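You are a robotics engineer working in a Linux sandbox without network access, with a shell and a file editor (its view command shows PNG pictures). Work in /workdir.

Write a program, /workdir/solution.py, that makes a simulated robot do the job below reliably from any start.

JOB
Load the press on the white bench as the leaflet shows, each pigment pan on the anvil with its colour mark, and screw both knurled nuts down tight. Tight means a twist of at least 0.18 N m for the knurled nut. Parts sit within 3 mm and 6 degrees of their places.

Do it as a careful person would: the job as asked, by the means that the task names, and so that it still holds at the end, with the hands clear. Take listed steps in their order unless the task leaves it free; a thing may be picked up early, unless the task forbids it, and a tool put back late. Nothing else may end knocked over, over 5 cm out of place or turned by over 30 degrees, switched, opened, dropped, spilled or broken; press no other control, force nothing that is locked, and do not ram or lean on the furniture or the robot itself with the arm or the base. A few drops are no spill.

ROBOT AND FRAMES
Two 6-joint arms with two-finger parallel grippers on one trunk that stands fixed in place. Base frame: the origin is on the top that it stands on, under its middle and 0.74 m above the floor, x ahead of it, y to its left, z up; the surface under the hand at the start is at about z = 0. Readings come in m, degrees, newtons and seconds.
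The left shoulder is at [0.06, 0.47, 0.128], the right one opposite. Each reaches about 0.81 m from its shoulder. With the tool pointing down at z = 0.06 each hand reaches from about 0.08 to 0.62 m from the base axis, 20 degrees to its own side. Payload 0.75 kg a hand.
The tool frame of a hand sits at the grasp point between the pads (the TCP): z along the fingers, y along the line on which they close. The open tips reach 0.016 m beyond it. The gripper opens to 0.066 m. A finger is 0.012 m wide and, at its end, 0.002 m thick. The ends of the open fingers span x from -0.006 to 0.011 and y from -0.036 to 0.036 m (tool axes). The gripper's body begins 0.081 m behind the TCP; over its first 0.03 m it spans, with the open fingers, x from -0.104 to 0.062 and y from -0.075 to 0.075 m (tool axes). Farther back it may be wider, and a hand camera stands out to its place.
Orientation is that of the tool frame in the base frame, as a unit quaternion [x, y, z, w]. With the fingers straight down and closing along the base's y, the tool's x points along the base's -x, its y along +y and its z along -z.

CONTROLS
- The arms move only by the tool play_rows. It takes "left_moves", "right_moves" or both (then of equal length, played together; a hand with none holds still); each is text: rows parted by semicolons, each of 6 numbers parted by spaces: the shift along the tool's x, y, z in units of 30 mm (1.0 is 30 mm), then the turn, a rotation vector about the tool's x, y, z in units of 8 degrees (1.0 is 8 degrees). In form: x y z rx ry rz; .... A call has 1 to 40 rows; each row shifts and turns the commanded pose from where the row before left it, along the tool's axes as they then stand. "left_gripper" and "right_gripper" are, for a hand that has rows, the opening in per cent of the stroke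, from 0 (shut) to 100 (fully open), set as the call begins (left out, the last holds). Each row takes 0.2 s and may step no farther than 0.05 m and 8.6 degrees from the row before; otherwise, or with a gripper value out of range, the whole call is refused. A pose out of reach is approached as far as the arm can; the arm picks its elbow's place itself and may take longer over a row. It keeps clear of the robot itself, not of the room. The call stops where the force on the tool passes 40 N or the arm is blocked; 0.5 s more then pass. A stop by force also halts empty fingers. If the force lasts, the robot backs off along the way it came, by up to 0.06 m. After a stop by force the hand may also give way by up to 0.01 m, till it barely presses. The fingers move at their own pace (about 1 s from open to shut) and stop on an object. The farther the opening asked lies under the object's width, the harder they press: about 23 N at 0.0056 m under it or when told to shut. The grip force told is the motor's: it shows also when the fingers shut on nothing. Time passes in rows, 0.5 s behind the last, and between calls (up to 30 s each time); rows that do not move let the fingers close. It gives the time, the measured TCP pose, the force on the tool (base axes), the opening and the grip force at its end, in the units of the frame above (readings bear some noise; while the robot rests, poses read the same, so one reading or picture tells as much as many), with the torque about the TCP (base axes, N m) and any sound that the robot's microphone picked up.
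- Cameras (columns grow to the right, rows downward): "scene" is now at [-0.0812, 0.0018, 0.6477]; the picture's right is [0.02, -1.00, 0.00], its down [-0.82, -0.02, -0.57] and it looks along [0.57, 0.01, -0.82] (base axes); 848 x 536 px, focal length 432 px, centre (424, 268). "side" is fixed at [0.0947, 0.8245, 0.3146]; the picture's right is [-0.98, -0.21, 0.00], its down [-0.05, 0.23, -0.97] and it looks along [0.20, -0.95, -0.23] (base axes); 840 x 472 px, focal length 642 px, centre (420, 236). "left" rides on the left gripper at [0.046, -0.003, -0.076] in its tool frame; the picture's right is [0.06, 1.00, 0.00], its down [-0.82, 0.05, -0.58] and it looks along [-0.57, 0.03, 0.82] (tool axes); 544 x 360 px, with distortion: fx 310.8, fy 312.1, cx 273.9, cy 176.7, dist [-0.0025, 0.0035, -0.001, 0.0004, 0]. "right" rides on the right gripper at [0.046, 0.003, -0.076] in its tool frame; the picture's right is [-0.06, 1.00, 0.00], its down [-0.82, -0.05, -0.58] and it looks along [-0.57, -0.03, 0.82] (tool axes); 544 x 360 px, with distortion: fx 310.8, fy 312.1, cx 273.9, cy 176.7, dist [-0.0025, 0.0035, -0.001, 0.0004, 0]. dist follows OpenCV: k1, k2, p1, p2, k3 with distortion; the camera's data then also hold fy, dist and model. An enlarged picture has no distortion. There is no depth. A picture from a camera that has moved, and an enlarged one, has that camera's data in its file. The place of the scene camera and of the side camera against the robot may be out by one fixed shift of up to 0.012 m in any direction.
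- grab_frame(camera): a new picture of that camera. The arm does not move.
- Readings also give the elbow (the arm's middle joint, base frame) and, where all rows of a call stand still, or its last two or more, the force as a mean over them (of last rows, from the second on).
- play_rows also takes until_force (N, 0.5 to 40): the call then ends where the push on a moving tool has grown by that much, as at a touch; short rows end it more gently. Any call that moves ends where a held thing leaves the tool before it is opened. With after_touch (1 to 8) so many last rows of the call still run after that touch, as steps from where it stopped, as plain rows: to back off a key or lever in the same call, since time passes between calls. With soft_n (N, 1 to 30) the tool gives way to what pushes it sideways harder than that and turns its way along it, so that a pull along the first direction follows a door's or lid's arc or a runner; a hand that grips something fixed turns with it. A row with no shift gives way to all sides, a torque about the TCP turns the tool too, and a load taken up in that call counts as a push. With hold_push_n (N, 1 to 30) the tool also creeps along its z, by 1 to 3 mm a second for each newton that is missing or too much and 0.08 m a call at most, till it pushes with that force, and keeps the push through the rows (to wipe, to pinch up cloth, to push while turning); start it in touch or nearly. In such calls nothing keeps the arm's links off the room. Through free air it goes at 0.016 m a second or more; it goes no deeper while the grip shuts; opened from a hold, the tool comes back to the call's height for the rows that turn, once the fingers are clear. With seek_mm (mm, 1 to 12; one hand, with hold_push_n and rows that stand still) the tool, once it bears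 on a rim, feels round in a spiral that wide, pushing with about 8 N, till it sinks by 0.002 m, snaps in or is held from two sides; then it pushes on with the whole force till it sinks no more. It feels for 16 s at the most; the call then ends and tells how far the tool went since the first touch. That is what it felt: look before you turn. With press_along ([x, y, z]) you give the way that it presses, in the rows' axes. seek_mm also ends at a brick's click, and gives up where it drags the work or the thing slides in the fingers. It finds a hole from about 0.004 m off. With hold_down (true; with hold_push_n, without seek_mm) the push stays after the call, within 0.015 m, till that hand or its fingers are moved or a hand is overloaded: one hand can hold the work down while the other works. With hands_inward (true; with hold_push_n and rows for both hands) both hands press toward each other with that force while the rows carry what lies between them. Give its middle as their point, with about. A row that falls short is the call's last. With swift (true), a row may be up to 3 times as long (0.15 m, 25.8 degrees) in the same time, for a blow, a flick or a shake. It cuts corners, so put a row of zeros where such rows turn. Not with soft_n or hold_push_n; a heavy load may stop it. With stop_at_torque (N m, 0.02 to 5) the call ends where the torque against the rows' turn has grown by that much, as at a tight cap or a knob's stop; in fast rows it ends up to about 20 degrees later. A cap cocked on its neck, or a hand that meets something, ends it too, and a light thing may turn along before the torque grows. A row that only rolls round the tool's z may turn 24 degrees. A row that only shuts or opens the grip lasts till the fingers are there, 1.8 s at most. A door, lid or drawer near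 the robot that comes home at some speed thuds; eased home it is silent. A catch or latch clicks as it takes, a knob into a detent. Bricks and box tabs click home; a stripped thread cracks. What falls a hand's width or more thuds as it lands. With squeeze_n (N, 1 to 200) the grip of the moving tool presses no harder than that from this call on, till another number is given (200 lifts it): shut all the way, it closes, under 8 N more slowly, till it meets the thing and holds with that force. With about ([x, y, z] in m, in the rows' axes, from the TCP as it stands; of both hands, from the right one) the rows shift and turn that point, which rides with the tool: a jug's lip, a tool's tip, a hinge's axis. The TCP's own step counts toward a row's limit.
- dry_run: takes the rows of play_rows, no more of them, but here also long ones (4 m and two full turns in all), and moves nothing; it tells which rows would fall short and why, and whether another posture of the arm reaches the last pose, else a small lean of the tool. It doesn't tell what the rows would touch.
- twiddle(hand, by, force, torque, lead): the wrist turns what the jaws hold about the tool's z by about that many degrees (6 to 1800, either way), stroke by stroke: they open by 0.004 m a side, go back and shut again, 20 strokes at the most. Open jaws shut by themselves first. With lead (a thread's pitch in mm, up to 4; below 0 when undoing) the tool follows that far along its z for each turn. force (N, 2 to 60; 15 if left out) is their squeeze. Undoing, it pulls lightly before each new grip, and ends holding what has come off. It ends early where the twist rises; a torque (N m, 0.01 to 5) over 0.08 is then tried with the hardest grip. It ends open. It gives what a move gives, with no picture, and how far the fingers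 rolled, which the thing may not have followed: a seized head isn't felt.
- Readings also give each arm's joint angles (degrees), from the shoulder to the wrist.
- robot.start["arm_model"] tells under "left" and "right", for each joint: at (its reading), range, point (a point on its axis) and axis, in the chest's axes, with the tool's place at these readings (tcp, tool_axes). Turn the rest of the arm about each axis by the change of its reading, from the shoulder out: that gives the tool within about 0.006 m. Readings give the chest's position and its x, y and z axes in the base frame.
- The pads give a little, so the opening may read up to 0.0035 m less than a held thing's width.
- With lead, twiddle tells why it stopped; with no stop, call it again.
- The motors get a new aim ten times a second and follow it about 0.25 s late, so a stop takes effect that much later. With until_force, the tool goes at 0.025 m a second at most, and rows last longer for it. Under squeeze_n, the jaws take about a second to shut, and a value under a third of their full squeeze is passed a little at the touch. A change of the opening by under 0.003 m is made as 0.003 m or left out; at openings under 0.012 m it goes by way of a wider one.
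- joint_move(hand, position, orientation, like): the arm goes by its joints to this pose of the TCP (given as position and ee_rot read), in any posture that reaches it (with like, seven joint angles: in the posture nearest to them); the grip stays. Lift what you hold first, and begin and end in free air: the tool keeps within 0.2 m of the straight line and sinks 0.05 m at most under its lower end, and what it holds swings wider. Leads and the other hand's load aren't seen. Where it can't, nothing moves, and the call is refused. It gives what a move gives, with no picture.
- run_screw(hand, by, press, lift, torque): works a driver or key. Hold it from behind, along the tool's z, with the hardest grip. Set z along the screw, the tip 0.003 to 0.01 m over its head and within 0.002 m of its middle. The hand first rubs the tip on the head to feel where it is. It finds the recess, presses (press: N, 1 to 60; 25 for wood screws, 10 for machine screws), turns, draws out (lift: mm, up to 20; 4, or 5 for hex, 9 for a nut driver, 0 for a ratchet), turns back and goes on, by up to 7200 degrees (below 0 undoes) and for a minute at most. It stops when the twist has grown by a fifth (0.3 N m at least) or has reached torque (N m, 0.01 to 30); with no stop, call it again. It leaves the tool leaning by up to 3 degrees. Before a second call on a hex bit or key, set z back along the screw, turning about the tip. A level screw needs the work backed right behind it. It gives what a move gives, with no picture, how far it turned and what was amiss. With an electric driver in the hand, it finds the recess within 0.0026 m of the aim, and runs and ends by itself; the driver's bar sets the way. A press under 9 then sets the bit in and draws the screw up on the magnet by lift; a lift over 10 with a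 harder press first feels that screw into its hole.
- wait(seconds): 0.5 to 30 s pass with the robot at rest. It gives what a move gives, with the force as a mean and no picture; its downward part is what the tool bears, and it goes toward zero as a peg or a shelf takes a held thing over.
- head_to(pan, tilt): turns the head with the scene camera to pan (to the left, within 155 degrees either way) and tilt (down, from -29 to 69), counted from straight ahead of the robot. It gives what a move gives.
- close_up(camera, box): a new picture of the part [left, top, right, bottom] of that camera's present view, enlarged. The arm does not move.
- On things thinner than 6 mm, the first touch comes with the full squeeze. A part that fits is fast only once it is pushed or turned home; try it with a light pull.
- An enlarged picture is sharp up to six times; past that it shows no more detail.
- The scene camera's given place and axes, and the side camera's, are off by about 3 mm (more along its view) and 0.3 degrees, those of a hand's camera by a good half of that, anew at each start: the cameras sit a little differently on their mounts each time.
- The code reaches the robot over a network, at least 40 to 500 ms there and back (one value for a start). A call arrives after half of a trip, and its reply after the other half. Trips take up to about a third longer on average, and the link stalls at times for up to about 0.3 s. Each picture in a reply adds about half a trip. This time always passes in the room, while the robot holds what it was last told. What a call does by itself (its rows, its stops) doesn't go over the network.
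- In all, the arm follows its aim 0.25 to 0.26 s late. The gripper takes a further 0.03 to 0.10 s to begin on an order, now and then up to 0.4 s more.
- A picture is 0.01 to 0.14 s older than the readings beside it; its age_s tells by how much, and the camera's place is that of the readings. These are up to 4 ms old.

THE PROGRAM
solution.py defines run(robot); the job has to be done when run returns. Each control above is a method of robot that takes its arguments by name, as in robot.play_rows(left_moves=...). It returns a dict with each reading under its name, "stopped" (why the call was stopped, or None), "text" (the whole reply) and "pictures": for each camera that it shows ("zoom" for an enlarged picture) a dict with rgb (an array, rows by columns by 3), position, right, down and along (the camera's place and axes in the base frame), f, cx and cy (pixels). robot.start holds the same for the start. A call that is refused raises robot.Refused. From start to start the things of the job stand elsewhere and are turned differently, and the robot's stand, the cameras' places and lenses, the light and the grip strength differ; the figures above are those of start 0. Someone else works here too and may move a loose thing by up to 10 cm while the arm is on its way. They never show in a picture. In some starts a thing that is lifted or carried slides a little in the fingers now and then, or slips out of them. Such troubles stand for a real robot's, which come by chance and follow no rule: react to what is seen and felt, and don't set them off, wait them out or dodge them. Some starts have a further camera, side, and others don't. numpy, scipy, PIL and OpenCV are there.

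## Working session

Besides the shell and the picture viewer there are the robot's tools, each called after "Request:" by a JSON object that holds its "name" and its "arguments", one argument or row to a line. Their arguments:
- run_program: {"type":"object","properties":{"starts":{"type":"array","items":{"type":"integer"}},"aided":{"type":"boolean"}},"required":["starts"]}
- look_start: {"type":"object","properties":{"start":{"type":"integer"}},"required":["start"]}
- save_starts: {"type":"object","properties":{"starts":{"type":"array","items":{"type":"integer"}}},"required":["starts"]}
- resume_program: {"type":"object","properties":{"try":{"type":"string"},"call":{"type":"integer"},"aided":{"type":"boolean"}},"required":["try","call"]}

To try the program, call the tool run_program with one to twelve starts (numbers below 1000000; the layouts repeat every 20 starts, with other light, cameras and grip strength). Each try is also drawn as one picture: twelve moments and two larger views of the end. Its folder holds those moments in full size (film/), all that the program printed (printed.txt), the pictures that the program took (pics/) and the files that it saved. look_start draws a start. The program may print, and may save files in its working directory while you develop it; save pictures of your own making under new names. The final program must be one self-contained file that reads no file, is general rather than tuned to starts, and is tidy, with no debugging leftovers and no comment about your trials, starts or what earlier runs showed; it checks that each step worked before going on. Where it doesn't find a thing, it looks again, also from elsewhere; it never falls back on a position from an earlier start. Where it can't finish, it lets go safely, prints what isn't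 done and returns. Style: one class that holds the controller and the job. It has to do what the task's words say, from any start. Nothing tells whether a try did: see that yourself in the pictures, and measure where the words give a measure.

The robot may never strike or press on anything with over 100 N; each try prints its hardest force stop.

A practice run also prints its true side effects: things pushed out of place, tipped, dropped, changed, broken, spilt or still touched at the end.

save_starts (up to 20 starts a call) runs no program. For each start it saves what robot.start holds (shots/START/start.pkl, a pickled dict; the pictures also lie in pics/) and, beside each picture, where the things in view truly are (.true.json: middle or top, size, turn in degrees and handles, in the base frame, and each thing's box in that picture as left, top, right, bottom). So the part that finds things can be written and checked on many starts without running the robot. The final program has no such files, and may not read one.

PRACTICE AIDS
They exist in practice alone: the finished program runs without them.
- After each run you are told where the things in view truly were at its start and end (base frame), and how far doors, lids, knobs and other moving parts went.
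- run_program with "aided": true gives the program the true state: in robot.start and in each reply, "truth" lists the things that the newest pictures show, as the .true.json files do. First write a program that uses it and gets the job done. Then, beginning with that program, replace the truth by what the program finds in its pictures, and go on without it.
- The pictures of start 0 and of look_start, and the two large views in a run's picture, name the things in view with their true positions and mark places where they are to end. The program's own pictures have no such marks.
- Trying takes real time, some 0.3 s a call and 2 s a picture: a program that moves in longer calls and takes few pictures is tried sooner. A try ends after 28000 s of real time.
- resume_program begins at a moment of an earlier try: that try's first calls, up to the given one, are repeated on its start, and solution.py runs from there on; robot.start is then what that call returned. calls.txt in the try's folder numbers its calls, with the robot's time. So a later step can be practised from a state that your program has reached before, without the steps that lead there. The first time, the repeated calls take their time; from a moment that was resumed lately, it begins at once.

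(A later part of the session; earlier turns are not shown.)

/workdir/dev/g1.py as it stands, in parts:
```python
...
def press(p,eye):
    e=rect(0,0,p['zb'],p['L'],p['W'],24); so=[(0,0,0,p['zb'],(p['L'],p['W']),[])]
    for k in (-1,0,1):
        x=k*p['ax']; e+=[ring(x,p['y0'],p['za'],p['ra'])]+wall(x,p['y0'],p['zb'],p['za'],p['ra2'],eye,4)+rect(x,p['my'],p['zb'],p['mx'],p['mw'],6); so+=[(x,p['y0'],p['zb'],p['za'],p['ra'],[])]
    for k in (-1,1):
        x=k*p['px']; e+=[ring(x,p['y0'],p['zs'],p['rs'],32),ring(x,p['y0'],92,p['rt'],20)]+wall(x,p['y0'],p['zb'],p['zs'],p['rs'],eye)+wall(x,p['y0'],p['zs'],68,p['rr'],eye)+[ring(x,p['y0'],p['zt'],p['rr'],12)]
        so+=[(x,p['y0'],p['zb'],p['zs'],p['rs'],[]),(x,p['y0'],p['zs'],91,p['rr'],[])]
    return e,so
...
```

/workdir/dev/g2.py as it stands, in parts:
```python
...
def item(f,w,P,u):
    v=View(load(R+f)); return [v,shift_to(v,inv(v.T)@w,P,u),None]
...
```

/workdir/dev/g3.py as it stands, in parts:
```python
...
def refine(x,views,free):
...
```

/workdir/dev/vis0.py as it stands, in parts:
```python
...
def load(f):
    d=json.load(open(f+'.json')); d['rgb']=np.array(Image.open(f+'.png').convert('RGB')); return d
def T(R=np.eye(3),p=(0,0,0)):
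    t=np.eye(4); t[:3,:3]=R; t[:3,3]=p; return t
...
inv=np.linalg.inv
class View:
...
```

```bash
cd /workdir/dev; python3 - <<'E'
from vis0 import *
import pickle
for st in (5,6):
    L,shots,s=pickle.load(open(f'../runs/005_start{st}/log.pkl','rb'))
    for h in ('left','right'):
        Ms=np.array([inv(T(Rot.from_quat(l[h+'_ee_rot']).as_matrix(),np.array(l[h+'_position'])*1000))@View(p).T for hh,tag,p,l in shots if hh==h])
        print(st,h,Ms[:,:3,3].mean(0),Ms[:,:3,3].std(0),Rot.from_matrix(Ms[:,:3,:3]).mean().as_rotvec(degrees=True))
        s0=pickle.load(open(f'../shots/{st}/start.pkl','rb')); print('   start',(inv(T(Rot.from_quat(s0[h+'_ee_rot']).as_matrix(),np.array(s0[h+'_position'])*1000))@View(s0['pictures'][h]).T)[:3,3])
for i in range(8):
    s0=pickle.load(open(f'../shots/{i}/start.pkl','rb')); print([(inv(T(Rot.from_quat(s0[h+'_ee_rot']).as_matrix(),np.array(s0[h+'_position'])*1000))@View(s0['pictures'][h]).T)[:3,3] for h in ('left','right')])
E
```

```text
5 left [ 47.08  -3.23 -76.22] [0.62 0.55 0.32] [-28.05 -26.43  83.59]
   start [ 47.29  -3.53 -75.86]
5 right [ 46.79   2.67 -75.4 ] [0.35 0.34 0.34] [-26.84 -28.48  90.17]
   start [ 47.14   2.88 -75.57]
6 left [ 46.17  -3.58 -76.22] [0.55 0.68 0.23] [-28.08 -26.43  83.6 ]
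   start [ 45.8   -4.06 -76.49]
6 right [ 46.48   2.37 -75.47] [0.33 0.29 0.27] [-26.9  -28.52  90.18]
   start [ 46.5    2.18 -75.48]
[array([ 47.51,  -1.78, -76.05]), array([ 46.79,   3.68, -75.48])]
[array([ 45.75,  -3.36, -76.41]), array([ 46.35,   2.28, -75.56])]
[array([ 47.41,  -2.03, -76.05]), array([ 46.69,   2.73, -75.33])]
[array([ 45.9 ,  -2.43, -75.96]), array([ 45.89,   2.82, -75.68])]
[array([ 47.21,  -2.17, -76.46]), array([ 46.79,   3.12, -75.66])]
[array([ 47.29,  -3.53, -75.86]), array([ 47.14,   2.88, -75.57])]
[array([ 45.8 ,  -4.06, -76.49]), array([ 46.5 ,   2.18, -75.48])]
[array([ 45.65,  -3.53, -75.79]), array([ 46.19,   2.37, -75.48])]
```

```bash
cd /workdir/dev; python3 - <<'E'
from vis0 import *
import pickle
for st in (5,):
    L,shots,s=pickle.load(open(f'../runs/005_start{st}/log.pkl','rb'))
    for h in ('left',):
        for hh,tag,p,l in shots:
            if hh!=h: continue
            W=T(Rot.from_quat(l[h+'_ee_rot']).as_matrix(),np.array(l[h+'_position'])*1000); M=inv(W)@View(p).T
            print(tag,M[:3,3],W[:3,:3]@(M[:3,3]-[46.5,-3,-76]),Rot.from_matrix(M[:3,:3]).as_rotvec(degrees=True),(W[:3,3]-l['cmd'][1]*1000),l[h+'_force'])
E
```

```text
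small [ 47.04  -3.48 -76.44] [-0.54 -0.48  0.43] [-28.05 -26.43  83.54] [-1.51  1.21 -0.52] [-5.2, 14.3, -1.4]
small [ 47.44  -3.42 -76.12] [-0.94 -0.42  0.11] [-28.04 -26.43  83.56] [  2.2   -1.6  -10.06] [7.1, -18.5, 1.7]
small [ 47.45  -3.09 -76.54] [-0.96 -0.1   0.54] [-28.07 -26.39  83.62] [-0.4   2.12  0.53] [-5.0, 13.1, -2.3]
small [ 47.45  -3.3  -75.89] [-0.94 -0.3  -0.12] [-28.07 -26.46  83.57] [ 0.65 -0.88  5.15] [0.7, -2.3, 4.5]
small [ 47.24  -3.34 -76.11] [-0.74 -0.34  0.1 ] [-27.95 -26.41  83.6 ] [0.08 2.69 1.01] [-5.8, 17.3, -3.0]
small [ 47.35  -3.73 -75.93] [-0.85 -0.72 -0.09] [-28.04 -26.44  83.63] [ 2.43 -1.4  -9.13] [6.2, -18.5, 1.9]
small [ 47.54  -3.59 -76.42] [-1.04 -0.59  0.41] [-27.98 -26.34  83.64] [2.31 1.52 0.73] [-4.8, 14.1, -1.7]
small [ 47.45  -3.33 -76.27] [-0.95 -0.33  0.26] [-28.   -26.4   83.62] [ 3.27 -2.72 -9.74] [5.8, -15.9, -1.0]
small [ 47.14  -3.24 -76.31] [-0.64 -0.24  0.3 ] [-27.98 -26.45  83.61] [0.34 0.19 0.46] [-6.4, 16.9, -3.3]
small [ 47.51  -3.44 -75.98] [-1.01 -0.44 -0.03] [-28.09 -26.41  83.63] [ 1.17 -0.07 -5.71] [5.5, -14.0, 2.7]
small [ 47.39  -3.54 -75.83] [-0.89 -0.53 -0.18] [-28.06 -26.34  83.62] [1.35 2.23 1.4 ] [-3.3, 11.0, -1.2]
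small [ 47.39  -3.54 -75.83] [-0.89 -0.53 -0.18] [-28.06 -26.35  83.62] [ 0.36 -1.86 -2.1 ] [1.7, -7.9, 2.2]
big [ 47.44  -2.42 -76.66] [-1.09 -0.18  0.66] [-27.97 -26.4   83.64] [  2.8   0.8 -11.7] [-0.6, 3.2, -5.8]
big [ 47.39  -2.32 -76.25] [-0.83 -0.76  0.24] [-28.25 -26.38  83.55] [ 2.3  0.8 -9.5] [-1.2, 3.7, -5.2]
big [ 46.94  -1.68 -76.21] [-1.17 -0.76  0.19] [-28.17 -26.46  83.56] [  2.6   1.  -17.8] [0.7, -1.4, -6.7]
big [ 47.6   -2.51 -75.59] [-1.18 -0.47 -0.02] [-28.04 -26.34  83.54] [  7.45  -3.01 -10.  ] [3.1, -5.8, -1.4]
big [ 47.35  -2.74 -76.58] [-0.9  -0.51  0.26] [-27.99 -26.38  83.59] [-2.65  3.51 -4.3 ] [-4.0, 19.8, -5.0]
big [ 47.32  -3.51 -75.96] [-0.89 -0.29  0.23] [-28.06 -26.45  83.61] [ 1.5 -3.6 -3.7] [-6.7, 13.4, -3.3]
big [ 47.15  -3.59 -76.56] [-0.91 -0.37  0.37] [-28.03 -26.38  83.59] [  1.64   3.2  -13.8 ] [4.0, -17.1, 1.1]
big [ 46.02  -3.71 -76.45] [-0.45 -0.73  0.45] [-27.99 -26.54  83.6 ] [ 1.5  1.1 -3.5] [-5.2, 12.4, -2.1]
big [ 46.55  -4.13 -76.98] [-0.94 -0.69  0.94] [-28.24 -26.73  83.55] [-4.88 -0.91 -9.8 ] [-4.7, 12.4, -4.7]
big [ 45.53  -3.22 -76.1 ] [-0.63 -0.77  0.13] [-28.08 -26.57  83.57] [  0.    5.3 -19.2] [5.4, -16.5, 1.2]
big [ 45.17  -2.82 -76.12] [-1.01 -0.88  0.16] [-28.12 -26.5   83.57] [ -0.9   5.6 -18.7] [3.0, -7.1, -3.0]
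big [ 47.04  -3.85 -76.06] [-0.76 -0.67  0.08] [-27.99 -26.42  83.56] [ -2.8  11.7 -22. ] [-0.2, -1.4, -6.0]
```

```bash
cd /workdir/dev; cat >> g3.py <<'E'
Z=np.zeros((3,10)); Z[0,[0,2,4,6]]=1; Z[1,8]=1; Z[2,[1,3]]=1
for h in ('left','right'):
    out=[]
    for i in range(20):
        s=pickle.load(open(f'../shots/{i}/start.pkl','rb')); v=View(s['pictures'][h]); M=globals()['M'+h]
        y,m=refine(x,[(v,M,66,-1),(v,M,66,1)],Z); y,m=refine(y,[(v,M,66,-1),(v,M,66,1)],Z); out.append([y[0],y[8],y[1],m])
    out=np.array(out); print(h,np.median(out,0),out.std(0)); print(out.T)
E
python3 g3.py | tail -12
```

```text
[ 8.03 17.97 -2.56 18.51 -8.82  0.83 16.22 16.29 -0.49  0.79] 8.59405586587237
xa za xb zb xc t0 xd td y0 g [ 8.76 16.43 -1.26 16.63 -8.77  1.41 16.19 17.3  -0.61  0.14] 0.17094057811990526
left [ 8.56  0.18 16.05  0.27] [1.16 1.12 1.5  0.1 ]
[[ 8.78  7.56  9.95  8.87  8.96  8.35  7.27  5.    8.6   8.76  8.52  9.54  6.44  8.76  9.74  7.69  7.59  7.78  8.75  6.95]
 [-0.59 -2.2   2.12 -0.02 -0.06  0.77  1.88  0.38  0.76  1.33 -0.53  1.23  1.13 -0.12 -0.92 -0.48  2.18 -0.62  1.36 -0.41]
 [16.14 16.81 14.77 16.75 15.85 16.64 18.9  15.49 14.27 14.07 17.79 11.75 15.42 17.11 15.96 15.54 16.83 15.42 17.29 16.89]
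 [ 0.16  0.17  0.37  0.25  0.12  0.22  0.29  0.28  0.44  0.39  0.27  0.57  0.34  0.27  0.21  0.33  0.23  0.28  0.16  0.2 ]]
right [ 8.43 -0.43 17.18  0.31] [1.36 0.87 2.85 0.13]
[[ 8.66  6.33  9.75 10.5   6.68  8.83  7.37  7.41  8.9   8.27  7.12 10.25  8.02  7.93  7.17 10.73 11.13  8.59  7.59  9.29]
 [-0.11 -1.6   1.61 -0.01 -0.51 -1.23 -0.97 -0.45 -0.41 -0.47 -0.55 -1.38  1.39  0.08 -0.76  0.11  0.45  0.73 -1.6   0.37]
 [14.16 17.31 15.56  5.91 18.28 14.29 15.94 18.61 16.49 18.08 18.11 17.47 17.98 19.58 16.74 15.07 16.53 18.59 17.05 18.92]
 [ 0.27  0.33  0.14  0.56  0.3   0.35  0.18  0.22  0.11  0.23  0.36  0.35  0.33  0.57  0.29  0.37  0.27  0.6   0.15  0.32]]
```

```bash
cd /workdir/dev
cat > p1_geom.py <<'E'
"""Loads the three-pan press. Lengths are in millimetres and poses are 4x4 matrices."""
from types import SimpleNamespace as Record

import cv2
import numpy as np
from scipy.spatial.transform import Rotation

inv = np.linalg.inv
norm = np.linalg.norm


# ---------------------------------------------------------------- poses

def rigid(rotation=None, position=(0, 0, 0)):
    pose = np.eye(4)
    if rotation is not None:
        pose[:3, :3] = rotation
    pose[:3, 3] = position
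    return pose


def turned(rotvec):
    return cv2.Rodrigues(np.array(rotvec, float))[0]


def rotvec_of(matrix):
    return Rotation.from_matrix(matrix[:3, :3]).as_rotvec()


def standing(x=0.0, y=0.0, z=0.0, yaw=0.0):
    """Pose of something upright; yaw in radians."""
    return rigid(turned([0, 0, yaw]), (x, y, z))


def nudge(step):
    """Pose of a shift and a rotation vector."""
    return rigid(turned(step[3:]), step[:3])


def step_of(pose):
    return np.r_[pose[:3, 3], rotvec_of(pose)]


def apply(pose, points):
    return np.asarray(points, float) @ pose[:3, :3].T + pose[:3, 3]


def yaw_of(pose):
    return np.arctan2(pose[1, 0], pose[0, 0])


def tilt_of(pose):
    return np.degrees(np.arccos(np.clip(pose[2, 2], -1, 1)))


def wrapped(angle, period=2 * np.pi):
    return (angle + period / 2) % period - period / 2


def spread(shift, depth, tilt, yaw):
    """Standard deviations of a pose in its own axes; the angles are given in degrees."""
    return np.r_[shift, shift, depth, np.radians([tilt, tilt, yaw])]

E
cat > p2_shapes.py <<'E'

# ---------------------------------------------------------------- shapes
# A shape has edges to be matched in pictures and solids that hide things or can be hit.
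# An edge sample is a row: point, tangent, outward direction, kind of contrast, weight.

ANY, BRIGHT, DARK, TINT = range(4)
COLOURS = ("orange", "purple", "green")
ANVILS, POSTS = (-48.0, 0.0, 48.0), (-86.0, 86.0)
BASE_TOP, ANVIL_TOP, SHOULDER_TOP, POST_TOP, MARK_Y = 14.0, 22.0, 48.0, 92.0, -28.0


def samples(points, tangents, outward, kind, weight):
    count = len(points)
    parts = [np.broadcast_to(np.array(a, float), (count, 3)) for a in (points, tangents, outward)]
    return np.hstack(parts + [np.tile([kind, weight], (count, 1))])


def ring(x, z, radius, count, kind=ANY, weight=1.0):
    angle = (np.arange(count) + 0.5) * 2 * np.pi / count
    out = np.c_[np.cos(angle), np.sin(angle), 0 * angle]
    return samples([x, 0, z] + radius * out, np.cross([0, 0, 1], out), out, kind, weight)


def line(start, end, count, outward, kind=ANY, weight=1.0):
    start, end = np.array(start, float), np.array(end, float)
    along = (np.arange(count)[:, None] + 1) / (count + 1)
    return samples(start + along * (end - start), (end - start) / norm(end - start), outward, kind, weight)


def outline(x, y, z, half, counts, kind=ANY, weight=1.0):
    a, b = half
    return np.vstack([line((x - a, y + s * b, z), (x + a, y + s * b, z), counts[0], (0, s, 0), kind, weight)
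                      for s in (-1, 1)]
                     + [line((x + s * a, y - b, z), (x + s * a, y + b, z), counts[1], (s, 0, 0), kind, weight)
                        for s in (-1, 1)])


def solid(x, low, high, size, holes=()):
    """An upright cylinder (size is a radius) or a box (size is two half widths), with bores."""
    return Record(x=x, low=low, high=high, size=size, holes=holes)


def shape(edges, walls, solids, height, radius, round_=True):
    return Record(edges=np.vstack(edges), walls=walls, solids=solids, height=height, radius=radius, round=round_)


def press_shape():
    edges = [outline(0, 0, BASE_TOP - 0.3, (104.8, 35.8), (36, 12), DARK),
             outline(0, 0, 2.3, (104.8, 35.8), (18, 6), DARK, 0.3)]
    walls, solids = [], [solid(0, 2.3, BASE_TOP - 0.3, (104.8, 35.8))]
    for x in ANVILS:
        edges += [ring(x, ANVIL_TOP - 0.3, 12.9, 32, BRIGHT),
                  outline(x, MARK_Y, BASE_TOP, (14.05, 5.1), (8, 4), TINT)]
        solids.append(solid(x, BASE_TOP, ANVIL_TOP - 0.3, 12.9))
    for x in POSTS:
        edges += [ring(x, SHOULDER_TOP - 0.1, 7.95, 16, ANY, 0.6), ring(x, POST_TOP, 2.9, 10, ANY, 0.6)]
        walls += [(x, BASE_TOP + 4, SHOULDER_TOP, 8.0, 7, ANY), (x, SHOULDER_TOP, POST_TOP - 1.5, 3.93, 16, ANY)]
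        solids += [solid(x, BASE_TOP, SHOULDER_TOP - 0.1, 8.0), solid(x, SHOULDER_TOP, POST_TOP - 0.8, 3.93)]
    return shape(edges, walls, solids, POST_TOP, 111.0, False)


def plate_shape():
    edges = [outline(0, 0, 6, (100, 18), (50, 8)), outline(0, 0, 0, (100, 18), (24, 4), ANY, 0.5)]
    edges += [ring(x, 6, 6.8, 24) for x in ANVILS]
    edges += [ring(x, 18, r, 16) for x in POSTS for r in (9.5, 4.6)]
    solids = [solid(0, 0, 6, (100, 18), [(x, 6.8) for x in ANVILS] + [(x, 4.6) for x in POSTS])]
    solids += [solid(x, 6, 18, 9.5, [(x, 4.6)]) for x in POSTS]
    return shape(edges, [(x, 6, 18, 9.5, 2, ANY) for x in POSTS], solids, 18.0, 102.0, False)


def bar_shape():
    edges = [outline(0, 0, 9.9, (99.9, 11.9), (50, 10)), outline(0, 0, 0.2, (100, 12), (24, 4), ANY, 0.5)]
    edges += [ring(x, 9.9, 4.75, 24) for x in POSTS]
    return shape(edges, [], [solid(0, 0.2, 9.9, (100, 12), [(x, 4.75) for x in POSTS])], 10.0, 101.0, False)


SHAPES = {
    "press": press_shape(),
    "pan": shape([ring(0, 4, 12.4, 64, TINT), ring(0, 4, 13.0, 40, ANY, 0.3)], [],
                 [solid(0, 0.5, 4, 13.0)], 4.0, 13.0),
    "collar": shape([ring(0, 21.4, 19, 48, ANY, 0.7), ring(0, 22, 15.45, 36, ANY, 0.7), ring(0, 20.2, 13.6, 48),
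                     ring(0, 0.5, 19, 32, ANY, 0.5), ring(0, 1.8, 13.6, 24, ANY, 0.5)],
                    [(0, 1, 21, 19, 6, ANY)], [solid(0, 1.8, 20.2, 19, [(0, 13.6)])], 22.0, 19.0),
    "tile": shape([ring(0, 6.1, 12.5, 64, BRIGHT), ring(0, 0.9, 12.5, 64, BRIGHT)], [],
                  [solid(0, 0.9, 6.1, 12.5)], 7.0, 12.5),
    "plunger": shape([ring(0, 7.7, 12.5, 48), ring(0, 0.5, 12.5, 36, ANY, 0.7), ring(0, 33, 4.0, 20),
                      ring(0, 30.4, 6.0, 20, ANY, 0.5)], [(0, 10, 30, 6.0, 10, ANY)],
                     [solid(0, 0.5, 7.7, 12.5), solid(0, 7.7, 30.4, 6.0)], 33.0, 12.5),
    "plate": plate_shape(),
    "bar": bar_shape(),
    "nut": shape([ring(0, 15, 13.5, 56), ring(0, 15, 4.3, 32, DARK), ring(0, 5.5, 14.1, 48, ANY, 0.5)],
                 [(0, 6, 14, 14.1, 2, ANY)], [solid(0, 5.5, 14.2, 14.1, [(0, 4.3)]), solid(0, 0, 5.5, 7.6, [(0, 4.3)])],
                 15.0, 14.4),
}


def edges_seen_from(body, eye):
    """The fixed edges of a shape and the outlines of its round walls."""
    edges = [body.edges]
    for x, low, high, radius, count, kind in body.walls:
        towards = np.arctan2(eye[1], eye[0] - x)
        opening = np.arccos(min(1.0, radius / np.hypot(eye[0] - x, eye[1])))
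        for angle in (towards - opening, towards + opening):
            out = np.array([np.cos(angle), np.sin(angle), 0])
            edges.append(line([x, 0, low] + radius * out, [x, 0, high] + radius * out, count, out, kind))
    return np.vstack(edges)


def hidden(points, eye, solids, slack):
    """Which points lie behind the solids, these being grown by slack."""
    ray = eye - points
    ray[np.abs(ray) < 1e-9] = 1e-9

    def slab(axis, low, high):
        a, b = (low - points[:, axis]) / ray[:, axis], (high - points[:, axis]) / ray[:, axis]
        return np.minimum(a, b), np.maximum(a, b)

    def tube(x, radius):
        start = points[:, :2] - (x, 0)
        a, b = (ray[:, :2] ** 2).sum(1), (start * ray[:, :2]).sum(1)
        square = b * b - a * ((start ** 2).sum(1) - radius ** 2)
        root = np.sqrt(np.maximum(square, 0))
        return np.where(square > 0, (-b - root) / a, 9), np.where(square > 0, (root - b) / a, -9)

    result = np.zeros(len(points), bool)
    for part in solids:
        spans = [slab(2, part.low - slack, part.high + slack)]
        if np.isscalar(part.size):
            spans.append(tube(part.x, part.size + slack))
        else:
            a, b = np.add(part.size, slack)
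            spans += [slab(0, part.x - a, part.x + a), slab(1, -b, b)]
        enter = np.maximum(np.max([s[0] for s in spans], 0), 0)
        leave = np.minimum(np.min([s[1] for s in spans], 0), 1)
        behind = leave > enter
        for x, radius in part.holes:
            a, b = tube(x, radius - slack)
            behind &= (a > enter) | (b < leave)
        result |= behind
    return result


def distance_to(points, solids):
    """Distance from points to the nearest of the solids; bores count as filled."""
    best = np.full(points.shape[:-1], np.inf)
    for part in solids:
        x, y = points[..., 0] - part.x, points[..., 1]
        gaps = [np.maximum(part.low - points[..., 2], points[..., 2] - part.high)]
        if np.isscalar(part.size):
            gaps.append(np.hypot(x, y) - part.size)
        else:
            gaps += [np.abs(x) - part.size[0], np.abs(y) - part.size[1]]
        gaps = np.array(gaps)
        best = np.minimum(best, norm(np.maximum(gaps, 0), axis=0) + np.minimum(gaps.max(0), 0))
    return best


# The finger on the side of +y in the tool frame, y counted from its pad.
TIP_NEAR, TIP_FAR, TIP_Z = 8.4, -1.6, 16.3
TIP_MIDDLE = (TIP_NEAR + TIP_FAR) / 2
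FINGER_EDGES = (((TIP_NEAR, 0.1, TIP_Z - 0.1), (TIP_FAR, 0.1, TIP_Z + 0.1), 10, (0, -1, 0)),
                ((TIP_FAR, 0.1, TIP_Z + 0.1), (-9.1, 0.1, -30.1), 24, (0, -1, 0)),
                ((TIP_NEAR, 1.5, TIP_Z - 0.1), (14.8, 15.2, -15.1), 24, (1, 1, 1)))
FINGER_HULLS = (((TIP_NEAR, 0, TIP_Z), (TIP_NEAR, 1.5, TIP_Z), (TIP_FAR, 0, TIP_Z), (19.5, 25, -38), (19.5, 0, -38),
                 (-13, 0, -55), (-13, 45, -55), (19.5, 45, -55)),
                ((20, 0, -36), (20, 30, -36), (28, 0, -47), (28, 34, -47), (28, 0, -58), (28, 34, -58),
                 (0, 0, -58), (0, 34, -58)))


def on_finger(points, side, opening):
    return (np.array(points, float) + (0, opening / 2, 0)) * (1, side, 1)


def fingers_shape(opening):
    edges = [line(on_finger(a, side, opening), on_finger(b, side, opening), count, np.multiply(out, (1, side, 1)), DARK)
             for side in (-1, 1) for a, b, count, out in FINGER_EDGES]
    return shape(edges, [], [], TIP_Z, opening / 2, False)

E
cat > p3_vision.py <<'E'

# ---------------------------------------------------------------- pictures

def make_view(picture):
    """A picture with its lens, its stated pose and the channels in which edges are sought."""
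    rgb = np.asarray(picture["rgb"], np.float32)
    root = np.sqrt(rgb * 255 + 300)
    r, g, b = cv2.split(root)
    tint = norm(rgb - rgb.mean(2, keepdims=True), axis=2) * 1.5
    channels = cv2.merge([(r + g + b) / 3, (r - b) / 2, (2 * g - r - b) / 3.5, tint])
    axes = np.array([picture["right"], picture["down"], picture["along"]], float).T
    return Record(rgb=rgb, channels=cv2.GaussianBlur(channels, (0, 0), 0.7), size=np.array(rgb.shape[1::-1]),
                  pose=rigid(Rotation.from_matrix(axes).as_matrix(), np.array(picture["position"]) * 1000),
                  focal=np.array([picture["f"], picture.get("fy", picture["f"])], float),
                  centre=np.array([picture["cx"], picture["cy"]]) - 0.5,
                  lens=np.array(picture.get("dist", np.zeros(5)), float), free=np.ones(rgb.shape[:2], np.uint8))


def project(view, points):
    """Pixels of points in the camera's frame."""
    flat = np.clip(points[..., :2] / np.maximum(points[..., 2:], 1.0), -4, 4)
    x, y = flat[..., :1], flat[..., 1:]
    k1, k2, p1, p2, k3 = view.lens
    r = np.minimum(x * x + y * y, 1.5)
    flat = flat * (1 + r * (k1 + r * (k2 + r * k3))) + np.concatenate(
        [2 * p1 * x * y + p2 * (r + 2 * x * x), p1 * (r + 2 * y * y) + 2 * p2 * x * y], -1)
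    return flat * view.focal + view.centre


def lookup(image, pixels):
    """Interpolated values of an image at a table of pixels."""
    pixels = np.asarray(pixels, np.float32)
    return cv2.remap(image, pixels[..., 0], pixels[..., 1], cv2.INTER_LINEAR, borderMode=cv2.BORDER_REPLICATE)


def in_sight(view, pixels):
    inside = (pixels > 2).all(-1) & (pixels < view.size - 3).all(-1)
    cells = np.clip(np.round(pixels), 0, view.size - 1).astype(int)
    return inside & (view.free[cells[..., 1], cells[..., 0]] > 0)


def mask_fingers(view, tool, opening):
    """Marks the pixels that the fingers cover; tool is their frame as the camera sees it."""
    for side in (-1, 1):
        for hull in FINGER_HULLS:
            pixels = project(view, apply(tool, on_finger(hull, side, opening)))
            cv2.fillConvexPoly(view.free, cv2.convexHull(np.round(pixels).astype(np.int32)), 0)
    rim = int(view.focal[0] * 0.006) + 2
    view.free = cv2.erode(view.free, cv2.getStructuringElement(cv2.MORPH_ELLIPSE, (2 * rim + 1, 2 * rim + 1)))


def traced(view, body, pose, covers=(), masked=True):
    """The edge samples of a shape that should show, with their pixels and outward normals."""
    eye = inv(pose)[:3, 3]
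    edges = edges_seen_from(body, eye)
    points = apply(pose, edges[:, :3])
    pixels = project(view, points)
    keep = (points[:, 2] > 15) & ~hidden(edges[:, :3], eye, body.solids, -0.2)
    if masked:
        keep &= in_sight(view, pixels)
    for other, other_pose in covers:
        back = inv(other_pose)
        keep &= ~hidden(apply(back, points), back[:3, 3], other.solids, 0.6)
    edges, points, pixels = edges[keep], points[keep], pixels[keep]
    tangent = project(view, points + 0.05 * edges[:, 3:6] @ pose[:3, :3].T) - pixels
    outward = project(view, points + 0.05 * edges[:, 6:9] @ pose[:3, :3].T) - pixels
    normals = np.c_[-tangent[:, 1], tangent[:, 0]] / (norm(tangent, axis=1, keepdims=True) + 1e-9)
    normals *= np.where((normals * outward).sum(1, keepdims=True) < 0, -1, 1)
    return Record(points=edges[:, :3], pixels=pixels, normals=normals, kinds=edges[:, 9].astype(int),
                  weights=edges[:, 10], depth=float(np.median(points[:, 2])) if len(points) else 1.0)


def contrast(change, kind):
    """Strength of an edge of the given kind from the channels' change in the outward direction."""
    if kind == ANY:
        return norm(change[..., :3], axis=-1)
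    return np.maximum({BRIGHT: -change[..., 0], DARK: change[..., 0], TINT: -change[..., 3]}[kind], 0)


def edge_candidates(view, trace, reach):
    """Offsets and strengths of the four best edges along each sample's normal."""
    offsets = np.arange(-reach - 1, reach + 1.01, 0.5)
    across = trace.normals[:, ::-1] * (-1, 1)
    ray = trace.pixels[:, None] + offsets[:, None] * trace.normals[:, None]
    profile = sum(lookup(view.channels, ray + k * across[:, None]) for k in (-1.5, 0, 1.5)) / 3
    change, offsets = profile[:, 2:] - profile[:, :-2], offsets[1:-1]
    strength = np.zeros(change.shape[:2])
    for kind in set(trace.kinds):
        strength[trace.kinds == kind] = contrast(change[trace.kinds == kind], kind)
    before, middle, after = strength[:, :-2], strength[:, 1:-1], strength[:, 2:]
    peak = (middle >= before) & (middle > after) & in_sight(view, ray[:, 2:-2])
    place = offsets[1:-1] + 0.25 * (before - after) / np.minimum(before - 2 * middle + after, -1e-6)
    middle = np.where(peak, middle, 0)
    best = np.argsort(-middle, axis=1)[:, :4]
    middle = np.take_along_axis(middle, best, 1)
    return np.take_along_axis(place, best, 1), middle ** 2 / (middle ** 2 + 3.0 ** 2) * (middle / (middle + 12)) ** 0.5


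def refine(view, body, start, prior, sigma, covers=(), blur=1.5):
    """Fits a shape to the edges from a starting pose, held loosely to the prior pose."""
    pose, information, score, seen = start, np.zeros((6, 6)), 0.0, 0
    stiffness = np.diag(1 / np.asarray(sigma) ** 2)
    width = None
    for _ in range(12):
        trace = traced(view, body, pose, covers)
        seen = trace.weights.sum()
        if seen < 10:
            return Record(pose=pose, information=np.zeros((6, 6)), score=0.0, seen=seen)
        scale = view.focal[0] / trace.depth
        last = width is not None and width <= 0.81
        width = max(0.8, blur * scale if width is None else width * 0.62)
        offsets, strengths = edge_candidates(view, trace, np.ceil(2.5 * width + 1))
        points = apply(pose, trace.points)
        pull = trace.normals * view.focal / points[:, 2:]
        pull = np.c_[pull, -(pull * points[:, :2]).sum(1) / points[:, 2]] @ pose[:3, :3]
        jacobian = np.c_[pull, np.cross(trace.points, pull)]
        noise = np.hypot(0.12, 0.035 * scale) * np.sqrt(max(1.0, seen / 25)) * max(1.0, width / 1.5)
        step, away = np.zeros(6), step_of(inv(prior) @ pose)
        for _ in range(4):
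            misses = offsets - (jacobian @ step)[:, None]
            votes = strengths * np.exp(-0.5 * (misses / width) ** 2)
            votes *= (trace.weights * np.sqrt(votes.max(1)) / (votes.sum(1) + 0.03))[:, None]
            information = jacobian.T @ (jacobian * votes.sum(1)[:, None]) / noise ** 2
            step += np.linalg.solve(information + stiffness,
                                    jacobian.T @ (votes * misses).sum(1) / noise ** 2 - stiffness @ (away + step))
        pose = pose @ nudge(step)
        score = trace.weights @ (strengths * np.exp(-0.5 * (misses / width) ** 2)).max(1) / seen
        if last:
            break
    return Record(pose=pose, information=information, score=score, seen=seen)


def vote_map(gradients, pixels, normals, kinds, weights, half):
    """Edge support of a set of samples for every shift of up to half pixels."""
    total = np.zeros((2 * half + 1, 2 * half + 1), np.float32)
    height, width = gradients[0].shape[:2]
    for (x, y), (a, b), kind, weight in zip(np.round(pixels).astype(int), normals, kinds, weights):
        left, top, right, bottom = max(x - half, 0), max(y - half, 0), min(x + half + 1, width), min(y + half + 1, height)
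        if left < right and top < bottom:
            gx, gy = (g[top:bottom, left:right] for g in gradients)
            a, b = float(a), float(b)
            strength = np.maximum(contrast(a * gx + b * gy, kind)
                                  - 0.7 * contrast(a * gy - b * gx, ANY), 0)
            total[top - y + half:bottom - y + half, left - x + half:right - x + half] += weight * strength / (strength + 6)
    return total


def rough_poses(view, body, pose, sigma, covers):
    """Likely poses near an uncertain one, found by sliding the outline over the picture."""
    pivot = apply(pose, (0, 0, min(body.height / 2, 15)))
    cell = max(1.0, (0.7 if body.round else 1.2) * view.focal[0] / max(pivot[2], 60))
    size = np.round(view.size / cell).astype(int)
    small = cv2.resize(view.channels, tuple(size), interpolation=cv2.INTER_AREA)
    free = cv2.resize(view.free, tuple(size), interpolation=cv2.INTER_NEAREST)[..., None]
    gradients = [cv2.Sobel(small, -1, *axis, scale=0.125) * free for axis in ((1, 0), (0, 1))]
    half = int(min(3 * sigma[0] * view.focal[0] / max(pivot[2], 60) / cell + 2, 70))
    grid = np.arange(-half, half + 1) / half
    likely = np.exp(-0.25 * (grid[:, None] ** 2 + grid ** 2))
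    rises = (0,) if sigma[2] < 2.5 else (-1.5, 0, 1.5)
    turns = (0,) if body.round or sigma[5] < 0.015 else (-1.5, 0, 1.5)
    found = []
    for rise in rises:
        for turn in turns:
            trial = pose @ standing(0, 0, rise * sigma[2], turn * sigma[5])
            trace = traced(view, body, trial, covers, masked=False)
            pick = slice(None, None, max(1, len(trace.pixels) // 130))
            votes = vote_map(gradients, ((trace.pixels + 0.5) * size / view.size - 0.5)[pick], trace.normals[pick],
                             trace.kinds[pick], trace.weights[pick], half)
            votes = (cv2.GaussianBlur(votes, (0, 0), 0.8) - 0.6 * cv2.GaussianBlur(votes, (0, 0), 4)) * likely
            votes /= trace.weights[pick].sum() + 1e-6
            peaks = np.argwhere(votes >= cv2.dilate(votes, np.ones((7, 7))))
            for y, x in sorted(peaks, key=lambda p: -votes[p[0], p[1]])[:2]:
                centre = apply(trial, np.mean(trace.points, 0)) if len(trace.points) else pivot
                shift = np.r_[(np.array([x, y]) - half) * view.size / size / view.focal * centre[2], 0]
                slide = np.linalg.solve(np.c_[trial[:3, :2], centre], shift)
                found.append((votes[y, x], trial @ standing(slide[0], slide[1])))
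    return [p for _, p in sorted(found, key=lambda item: -item[0])[:3]]


def fit(view, body, pose, sigma, covers=()):
    """Pose of a shape in the camera's frame, given a guess and its standard deviations."""
    starts = [pose] + (rough_poses(view, body, pose, sigma, covers) if sigma[0] > 0.8 else [])
    fits = [refine(view, body, start, pose, sigma, covers, 1.0 if body.round else 1.5) for start in starts]
    best = max(fits, key=lambda f: f.score * f.seen ** 0.5)
    again = refine(view, body, best.pose, pose, sigma, covers, 0.5)
    return again if again.score > 0.97 * best.score else best

E
cat > dv.py <<'E'
import os,json,pickle,glob,sys,time
D=os.path.dirname(os.path.abspath(__file__))
exec(''.join(open(f).read() for f in sorted(glob.glob(D+'/p[0-9]_*.py'))))
from PIL import Image
np.set_printoptions(precision=2, suppress=True, linewidth=200)
def load(f):
    d=json.load(open(f+'.json')); d['rgb']=np.array(Image.open(f+'.png').convert('RGB')); return d
def draw(v,items,sc=1,text=''):
    im=v.rgb.astype(np.uint8).copy(); edge=v.free-cv2.erode(v.free,np.ones((3,3))); im[edge>0]=(255,0,0)
    im=cv2.resize(im,None,fx=sc,fy=sc,interpolation=cv2.INTER_CUBIC if sc>1 else cv2.INTER_AREA)
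    for k,(body,pose,covers) in enumerate(items):
        for u in (traced(v,body,pose,covers).pixels+.5)*sc-.5: cv2.circle(im,(int(u[0]*16),int(u[1]*16)),12,[(0,255,255),(255,255,0),(0,255,0)][k%3],-1,cv2.LINE_AA,4)
    cv2.putText(im,text,(3,14),0,0.45,(255,255,0),1)
    return im
def tile(ims,cols,out):
    H=max(i.shape[0] for i in ims);W=max(i.shape[1] for i in ims); m=np.zeros((H*((len(ims)+cols-1)//cols),W*cols,3),np.uint8)
    for k,i in enumerate(ims): m[H*(k//cols):H*(k//cols)+i.shape[0],W*(k%cols):W*(k%cols)+i.shape[1]]=i
    Image.fromarray(m).save(out)
def dg(s): return np.r_[s[:3],np.degrees(s[3:])]
E
cat > e1.py <<'E'
from dv import *
ims=[];OUT={}
for st,(x,y,yaw) in ((5,(220,0,-17)),(6,(240,-6,-162))):
    L,shots,s=pickle.load(open(f'../runs/005_start{st}/log.pkl','rb')); W=standing(x,y,0,np.radians(yaw))
    for h in ('left','right'):
        tool=None; OUT[st,h]=[]
        for i,(hh,tag,p,l) in enumerate(shots):
            if hh!=h: continue
            v=make_view(p); Tr=rigid(Rotation.from_quat(l[h+'_ee_rot']).as_matrix(),np.array(l[h+'_position'])*1000)
            if tool is None:
                t0=inv(v.pose)@Tr; f=fit(v,fingers_shape(66),t0,spread(2,2,.2,.2)); tool=f.pose; print('fingers',f.score,dg(step_of(inv(t0)@tool)))
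            mask_fingers(v,tool,66); t=time.time()
            f=fit(v,SHAPES['press'],inv(v.pose)@W,spread(10,6,4,3)); cam=W@inv(f.pose)
            true=cam@tool; read=v.pose@t0
            e=np.r_[true[:3,3]-read[:3,3],np.degrees(rotvec_of(true@inv(read)))]
            sd=dg(np.sqrt(np.diag(inv(f.information+np.eye(6)*1e-6))))
            OUT[st,h].append((read,true,l,f.score))
            if st==5 or h=='left': print(st,h,tag,'%.2f %3d'%(f.score,f.seen),e,sd if i%8==0 else '',np.round(l[h+'_force']))
            if i%8==7 and st==5: ims.append(draw(v,[(SHAPES['press'],f.pose,())]))
print(time.time()-t)
pickle.dump(OUT,open('/tmp/e1.pkl','wb'))
tile(ims,3,'/tmp/a.png')
E
python3 e1.py
```

```text
fingers 0.5814200160231325 [ 0.46  0.12  0.22 -0.51  0.13 -0.37]
5 left small 0.52 215 [ 3.95  4.1   0.52  2.58 -1.32  0.62] [0.08 0.04 0.17 0.07 0.11 0.05] [-5. 14. -1.]
5 left small 0.54 209 [ 4.94  4.03  1.3   2.63 -1.05  0.67]  [  7. -18.   2.]
5 left small 0.53 199 [ 4.47  4.07  0.72  2.55 -1.23  0.6 ]  [-5. 13. -2.]
5 left small 0.54 181 [ 3.37  4.28  1.04  2.55 -1.4   0.67]  [ 1. -2.  4.]
5 left small 0.52 200 [ 3.01  4.1   1.19  2.62 -1.54  0.8 ]  [-6. 17. -3.]
5 left small 0.55 199 [ 5.02  4.31  1.22  2.63 -1.05  0.59]  [  6. -18.   2.]
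5 left small 0.54 219 [ 4.84  3.92  0.39  2.61 -1.25  0.66]  [-5. 14. -2.]
5 left small 0.56 210 [ 4.81  4.02  0.58  2.63 -1.18  0.64]  [  6. -16.  -1.]
5 left small 0.55 209 [ 4.07  4.48  0.79  2.5  -1.26  0.6 ] [0.09 0.04 0.19 0.07 0.12 0.05] [-6. 17. -3.]
5 left small 0.53 181 [ 3.3   4.21  1.25  2.58 -1.52  0.83]  [  6. -14.   3.]
5 left small 0.54 203 [ 4.27  4.26  0.78  2.56 -1.3   0.54]  [-3. 11. -1.]
5 left small 0.53 203 [ 4.33  4.26  0.67  2.55 -1.3   0.55]  [ 2. -8.  2.]
5 left big 0.59 146 [ 3.04  2.52 -1.3   3.3  -2.67  0.12]  [-1.  3. -6.]
5 left big 0.53 246 [ 6.92  3.82  0.59  2.31 -0.28  1.01]  [-1.  4. -5.]
5 left big 0.52 160 [ 6.27  1.08  0.54  3.61 -0.55  1.01]  [ 1. -1. -7.]
5 left big 0.53 208 [ 2.77  2.72 -0.66  3.42 -0.27 -0.2 ]  [ 3. -6. -1.]
5 left big 0.62 109 [ 4.41  2.27  3.02  2.15 -1.71  1.55] [0.16 0.19 0.33 0.09 0.13 0.09] [-4. 20. -5.]
5 left big 0.52 252 [ 2.62  4.33  1.2   3.14 -1.48  0.45]  [-7. 13. -3.]
5 left big 0.60 199 [ 4.58  3.21  0.83  2.19 -1.76  1.21]  [  4. -17.   1.]
5 left big 0.59 265 [ 3.42  5.65  0.83  2.3  -1.85  0.9 ]  [-5. 12. -2.]
5 left big 0.49 289 [ 1.12  7.34  0.95  2.7  -2.22  1.41]  [-5. 12. -5.]
5 left big 0.57 283 [ 4.57  5.47  0.36  2.08 -1.59  0.86]  [  5. -16.   1.]
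5 left big 0.56 247 [ 6.43  5.08 -0.3   2.01 -0.88  0.54]  [ 3. -7. -3.]
5 left big 0.58 222 [ 4.27  4.44  0.38  2.51 -1.14  0.7 ]  [-0. -1. -6.]
fingers 0.6366966090283551 [ 1.22 -1.32 -1.57  0.44  0.52  0.04]
5 right small 0.66 224 [ 0.93  0.67  0.33 -0.81 -0.88 -1.7 ] [0.09 0.04 0.18 0.07 0.12 0.05] [ -4. -12.  -3.]
5 right small 0.66 227 [ 1.09  0.32  0.26 -0.76 -0.87 -1.56]  [ 6. 17.  1.]
5 right small 0.66 224 [ 0.95  0.59  0.33 -0.81 -0.94 -1.55]  [ 6. 17.  1.]
5 right small 0.64 212 [ 0.86  0.65  0.09 -0.86 -1.06 -1.59]  [ 2.  5. -5.]
5 right small 0.67 233 [ 1.07  0.21  0.51 -0.71 -0.81 -1.62]  [ -4. -15.  -3.]
5 right small 0.67 227 [ 0.85  0.27  0.3  -0.75 -0.79 -1.6 ]  [-1. -1.  4.]
5 right small 0.66 226 [ 1.14  0.17  0.26 -0.72 -0.9  -1.52]  [ 5. 17.  1.]
5 right small 0.66 214 [ 0.69  0.53  0.31 -0.82 -1.   -1.54]  [ -4. -13.  -1.]
5 right small 0.68 225 [ 0.97  0.41  0.26 -0.75 -0.91 -1.51] [0.08 0.04 0.15 0.06 0.11 0.04] [ 4. 10.  2.]
5 right small 0.66 223 [ 0.95  0.53  0.51 -0.75 -0.95 -1.57]  [-3. -8. -4.]
5 right small 0.66 230 [ 0.82  0.3   0.41 -0.72 -0.81 -1.57]  [ -4. -14.  -3.]
5 right small 0.66 236 [ 1.01  0.32  0.39 -0.75 -0.82 -1.6 ]  [ 5. 17. -1.]
5 right big 0.68 228 [ 1.3   0.9   0.29 -0.39 -0.77 -1.52]  [ 4. 11.  0.]
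5 right big 0.70 246 [ 1.88  0.28  0.61  0.35 -0.77 -1.52]  [ 3.  9. -0.]
5 right big 0.66 329 [ 2.31  0.51  0.5   0.39 -1.02 -1.46]  [-1. -1. -5.]
5 right big 0.64 269 [-0.41  0.63 -0.79 -1.1  -0.28 -1.05]  [ 6. 11. -0.]
5 right big 0.72 195 [ 0.99  1.06  1.44  0.46 -1.39 -1.7 ] [0.13 0.09 0.21 0.06 0.12 0.06] [ -4. -18.  -5.]
5 right big 0.65 256 [-0.63  0.07 -0.2  -1.94 -1.38 -1.44]  [-10. -17.  -3.]
5 right big 0.66 192 [ 1.33  0.91  0.86 -0.06 -0.96 -1.51]  [ 3. 16.  1.]
5 right big 0.65 286 [ 1.48 -0.41  0.65 -1.   -1.36 -1.54]  [-1. -1.  2.]
5 right big 0.62 323 [ 0.4  -1.04  1.08 -1.14 -1.77 -1.84]  [-0.  1.  1.]
5 right big 0.73 182 [ 1.84 -0.37  0.74 -0.46 -1.54 -1.37]  [ 4. 16.  0.]
5 right big 0.67 225 [ 2.62  0.01  0.13 -0.15 -1.33 -1.21]  [ 4. 12. -0.]
5 right big 0.67 215 [ 0.76  0.54  0.27 -0.85 -0.88 -1.64]  [ 0.  2. -6.]
fingers 0.8031034789206365 [-1.92  0.62  2.47 -0.52  0.23 -0.32]
6 left small 0.66 218 [-2.99 -7.09  0.94 -0.78 -2.29 -1.93] [0.09 0.03 0.17 0.07 0.11 0.05] [-4.  8. -0.]
6 left small 0.68 246 [-3.42 -6.98  1.52 -0.93 -2.31 -2.04]  [  7. -18.   1.]
6 left small 0.67 224 [-3.25 -7.    0.76 -0.65 -2.5  -1.9 ]  [-6. 14. -3.]
6 left small 0.67 212 [-3.52 -6.82  0.82 -0.65 -2.6  -1.98]  [ 0. -1.  5.]
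6 left small 0.64 207 [-3.29 -6.89  0.91 -0.62 -2.44 -1.71]  [-6. 18. -4.]
6 left small 0.67 239 [-3.44 -6.95  1.18 -0.89 -2.27 -2.06]  [  8. -19.   0.]
6 left small 0.65 234 [-3.44 -7.23  1.41 -0.82 -2.3  -2.  ]  [-5. 15. -2.]
6 left small 0.66 239 [-3.43 -6.93  1.31 -0.86 -2.27 -2.01]  [  7. -18.   0.]
6 left small 0.66 224 [-3.51 -6.86  0.89 -0.7  -2.44 -1.82] [0.1  0.04 0.19 0.07 0.12 0.05] [-5. 17. -4.]
6 left small 0.65 208 [-3.65 -6.83  1.04 -0.57 -2.66 -1.91]  [  4. -11.   4.]
6 left small 0.65 218 [-3.12 -6.77  1.   -0.72 -2.37 -1.92]  [-4. 10. -1.]
6 left small 0.65 220 [-3.19 -7.06  0.86 -0.64 -2.42 -1.9 ]  [ 2. -5.  1.]
6 left big 0.66 240 [-2.47 -6.43  0.73 -0.8  -2.08 -1.91]  [-1.  4. -5.]
6 left big 0.72 262 [-2.16 -5.71  0.81 -1.19 -1.9  -1.98]  [ 1. -4. -4.]
6 left big 0.71 320 [-2.04 -4.8   0.97 -1.48 -1.83 -1.87]  [-1.  0. -6.]
6 left big 0.68 283 [-2.8  -4.42 -0.87 -0.69 -3.02 -1.7 ]  [  6. -10.  -0.]
6 left big 0.73 215 [-3.12 -7.31  2.   -0.77 -1.53 -1.93] [0.13 0.08 0.21 0.07 0.11 0.06] [-4. 22. -5.]
6 left big 0.64 247 [-4.82 -6.54 -1.88 -0.88 -2.7  -1.28]  [-11.  21.  -5.]
6 left big 0.69 193 [-5.09 -7.81  3.44 -0.75 -2.28 -2.37]  [ 4. -9. -3.]
6 left big 0.67 272 [-4.77 -6.45  1.24 -1.04 -2.81 -1.93]  [-6. 15. -4.]
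6 left big 0.64 332 [-5.19 -7.49 -0.28 -1.1  -2.35 -1.25]  [-3.  8. -1.]
6 left big 0.76 136 [-5.85 -4.38  1.38 -2.21 -3.06 -2.28]  [  5. -17.   1.]
6 left big 0.69 197 [-4.92 -4.51  2.17 -1.72 -2.69 -2.31]  [  5. -16.  -1.]
6 left big 0.72 208 [-3.79 -7.06  2.65 -0.72 -2.63 -1.99]  [ 2. -4. -5.]
fingers 0.7745273334153006 [-1.02 -1.31 -0.22  0.23  0.32  0.21]
0.14866113662719727
```

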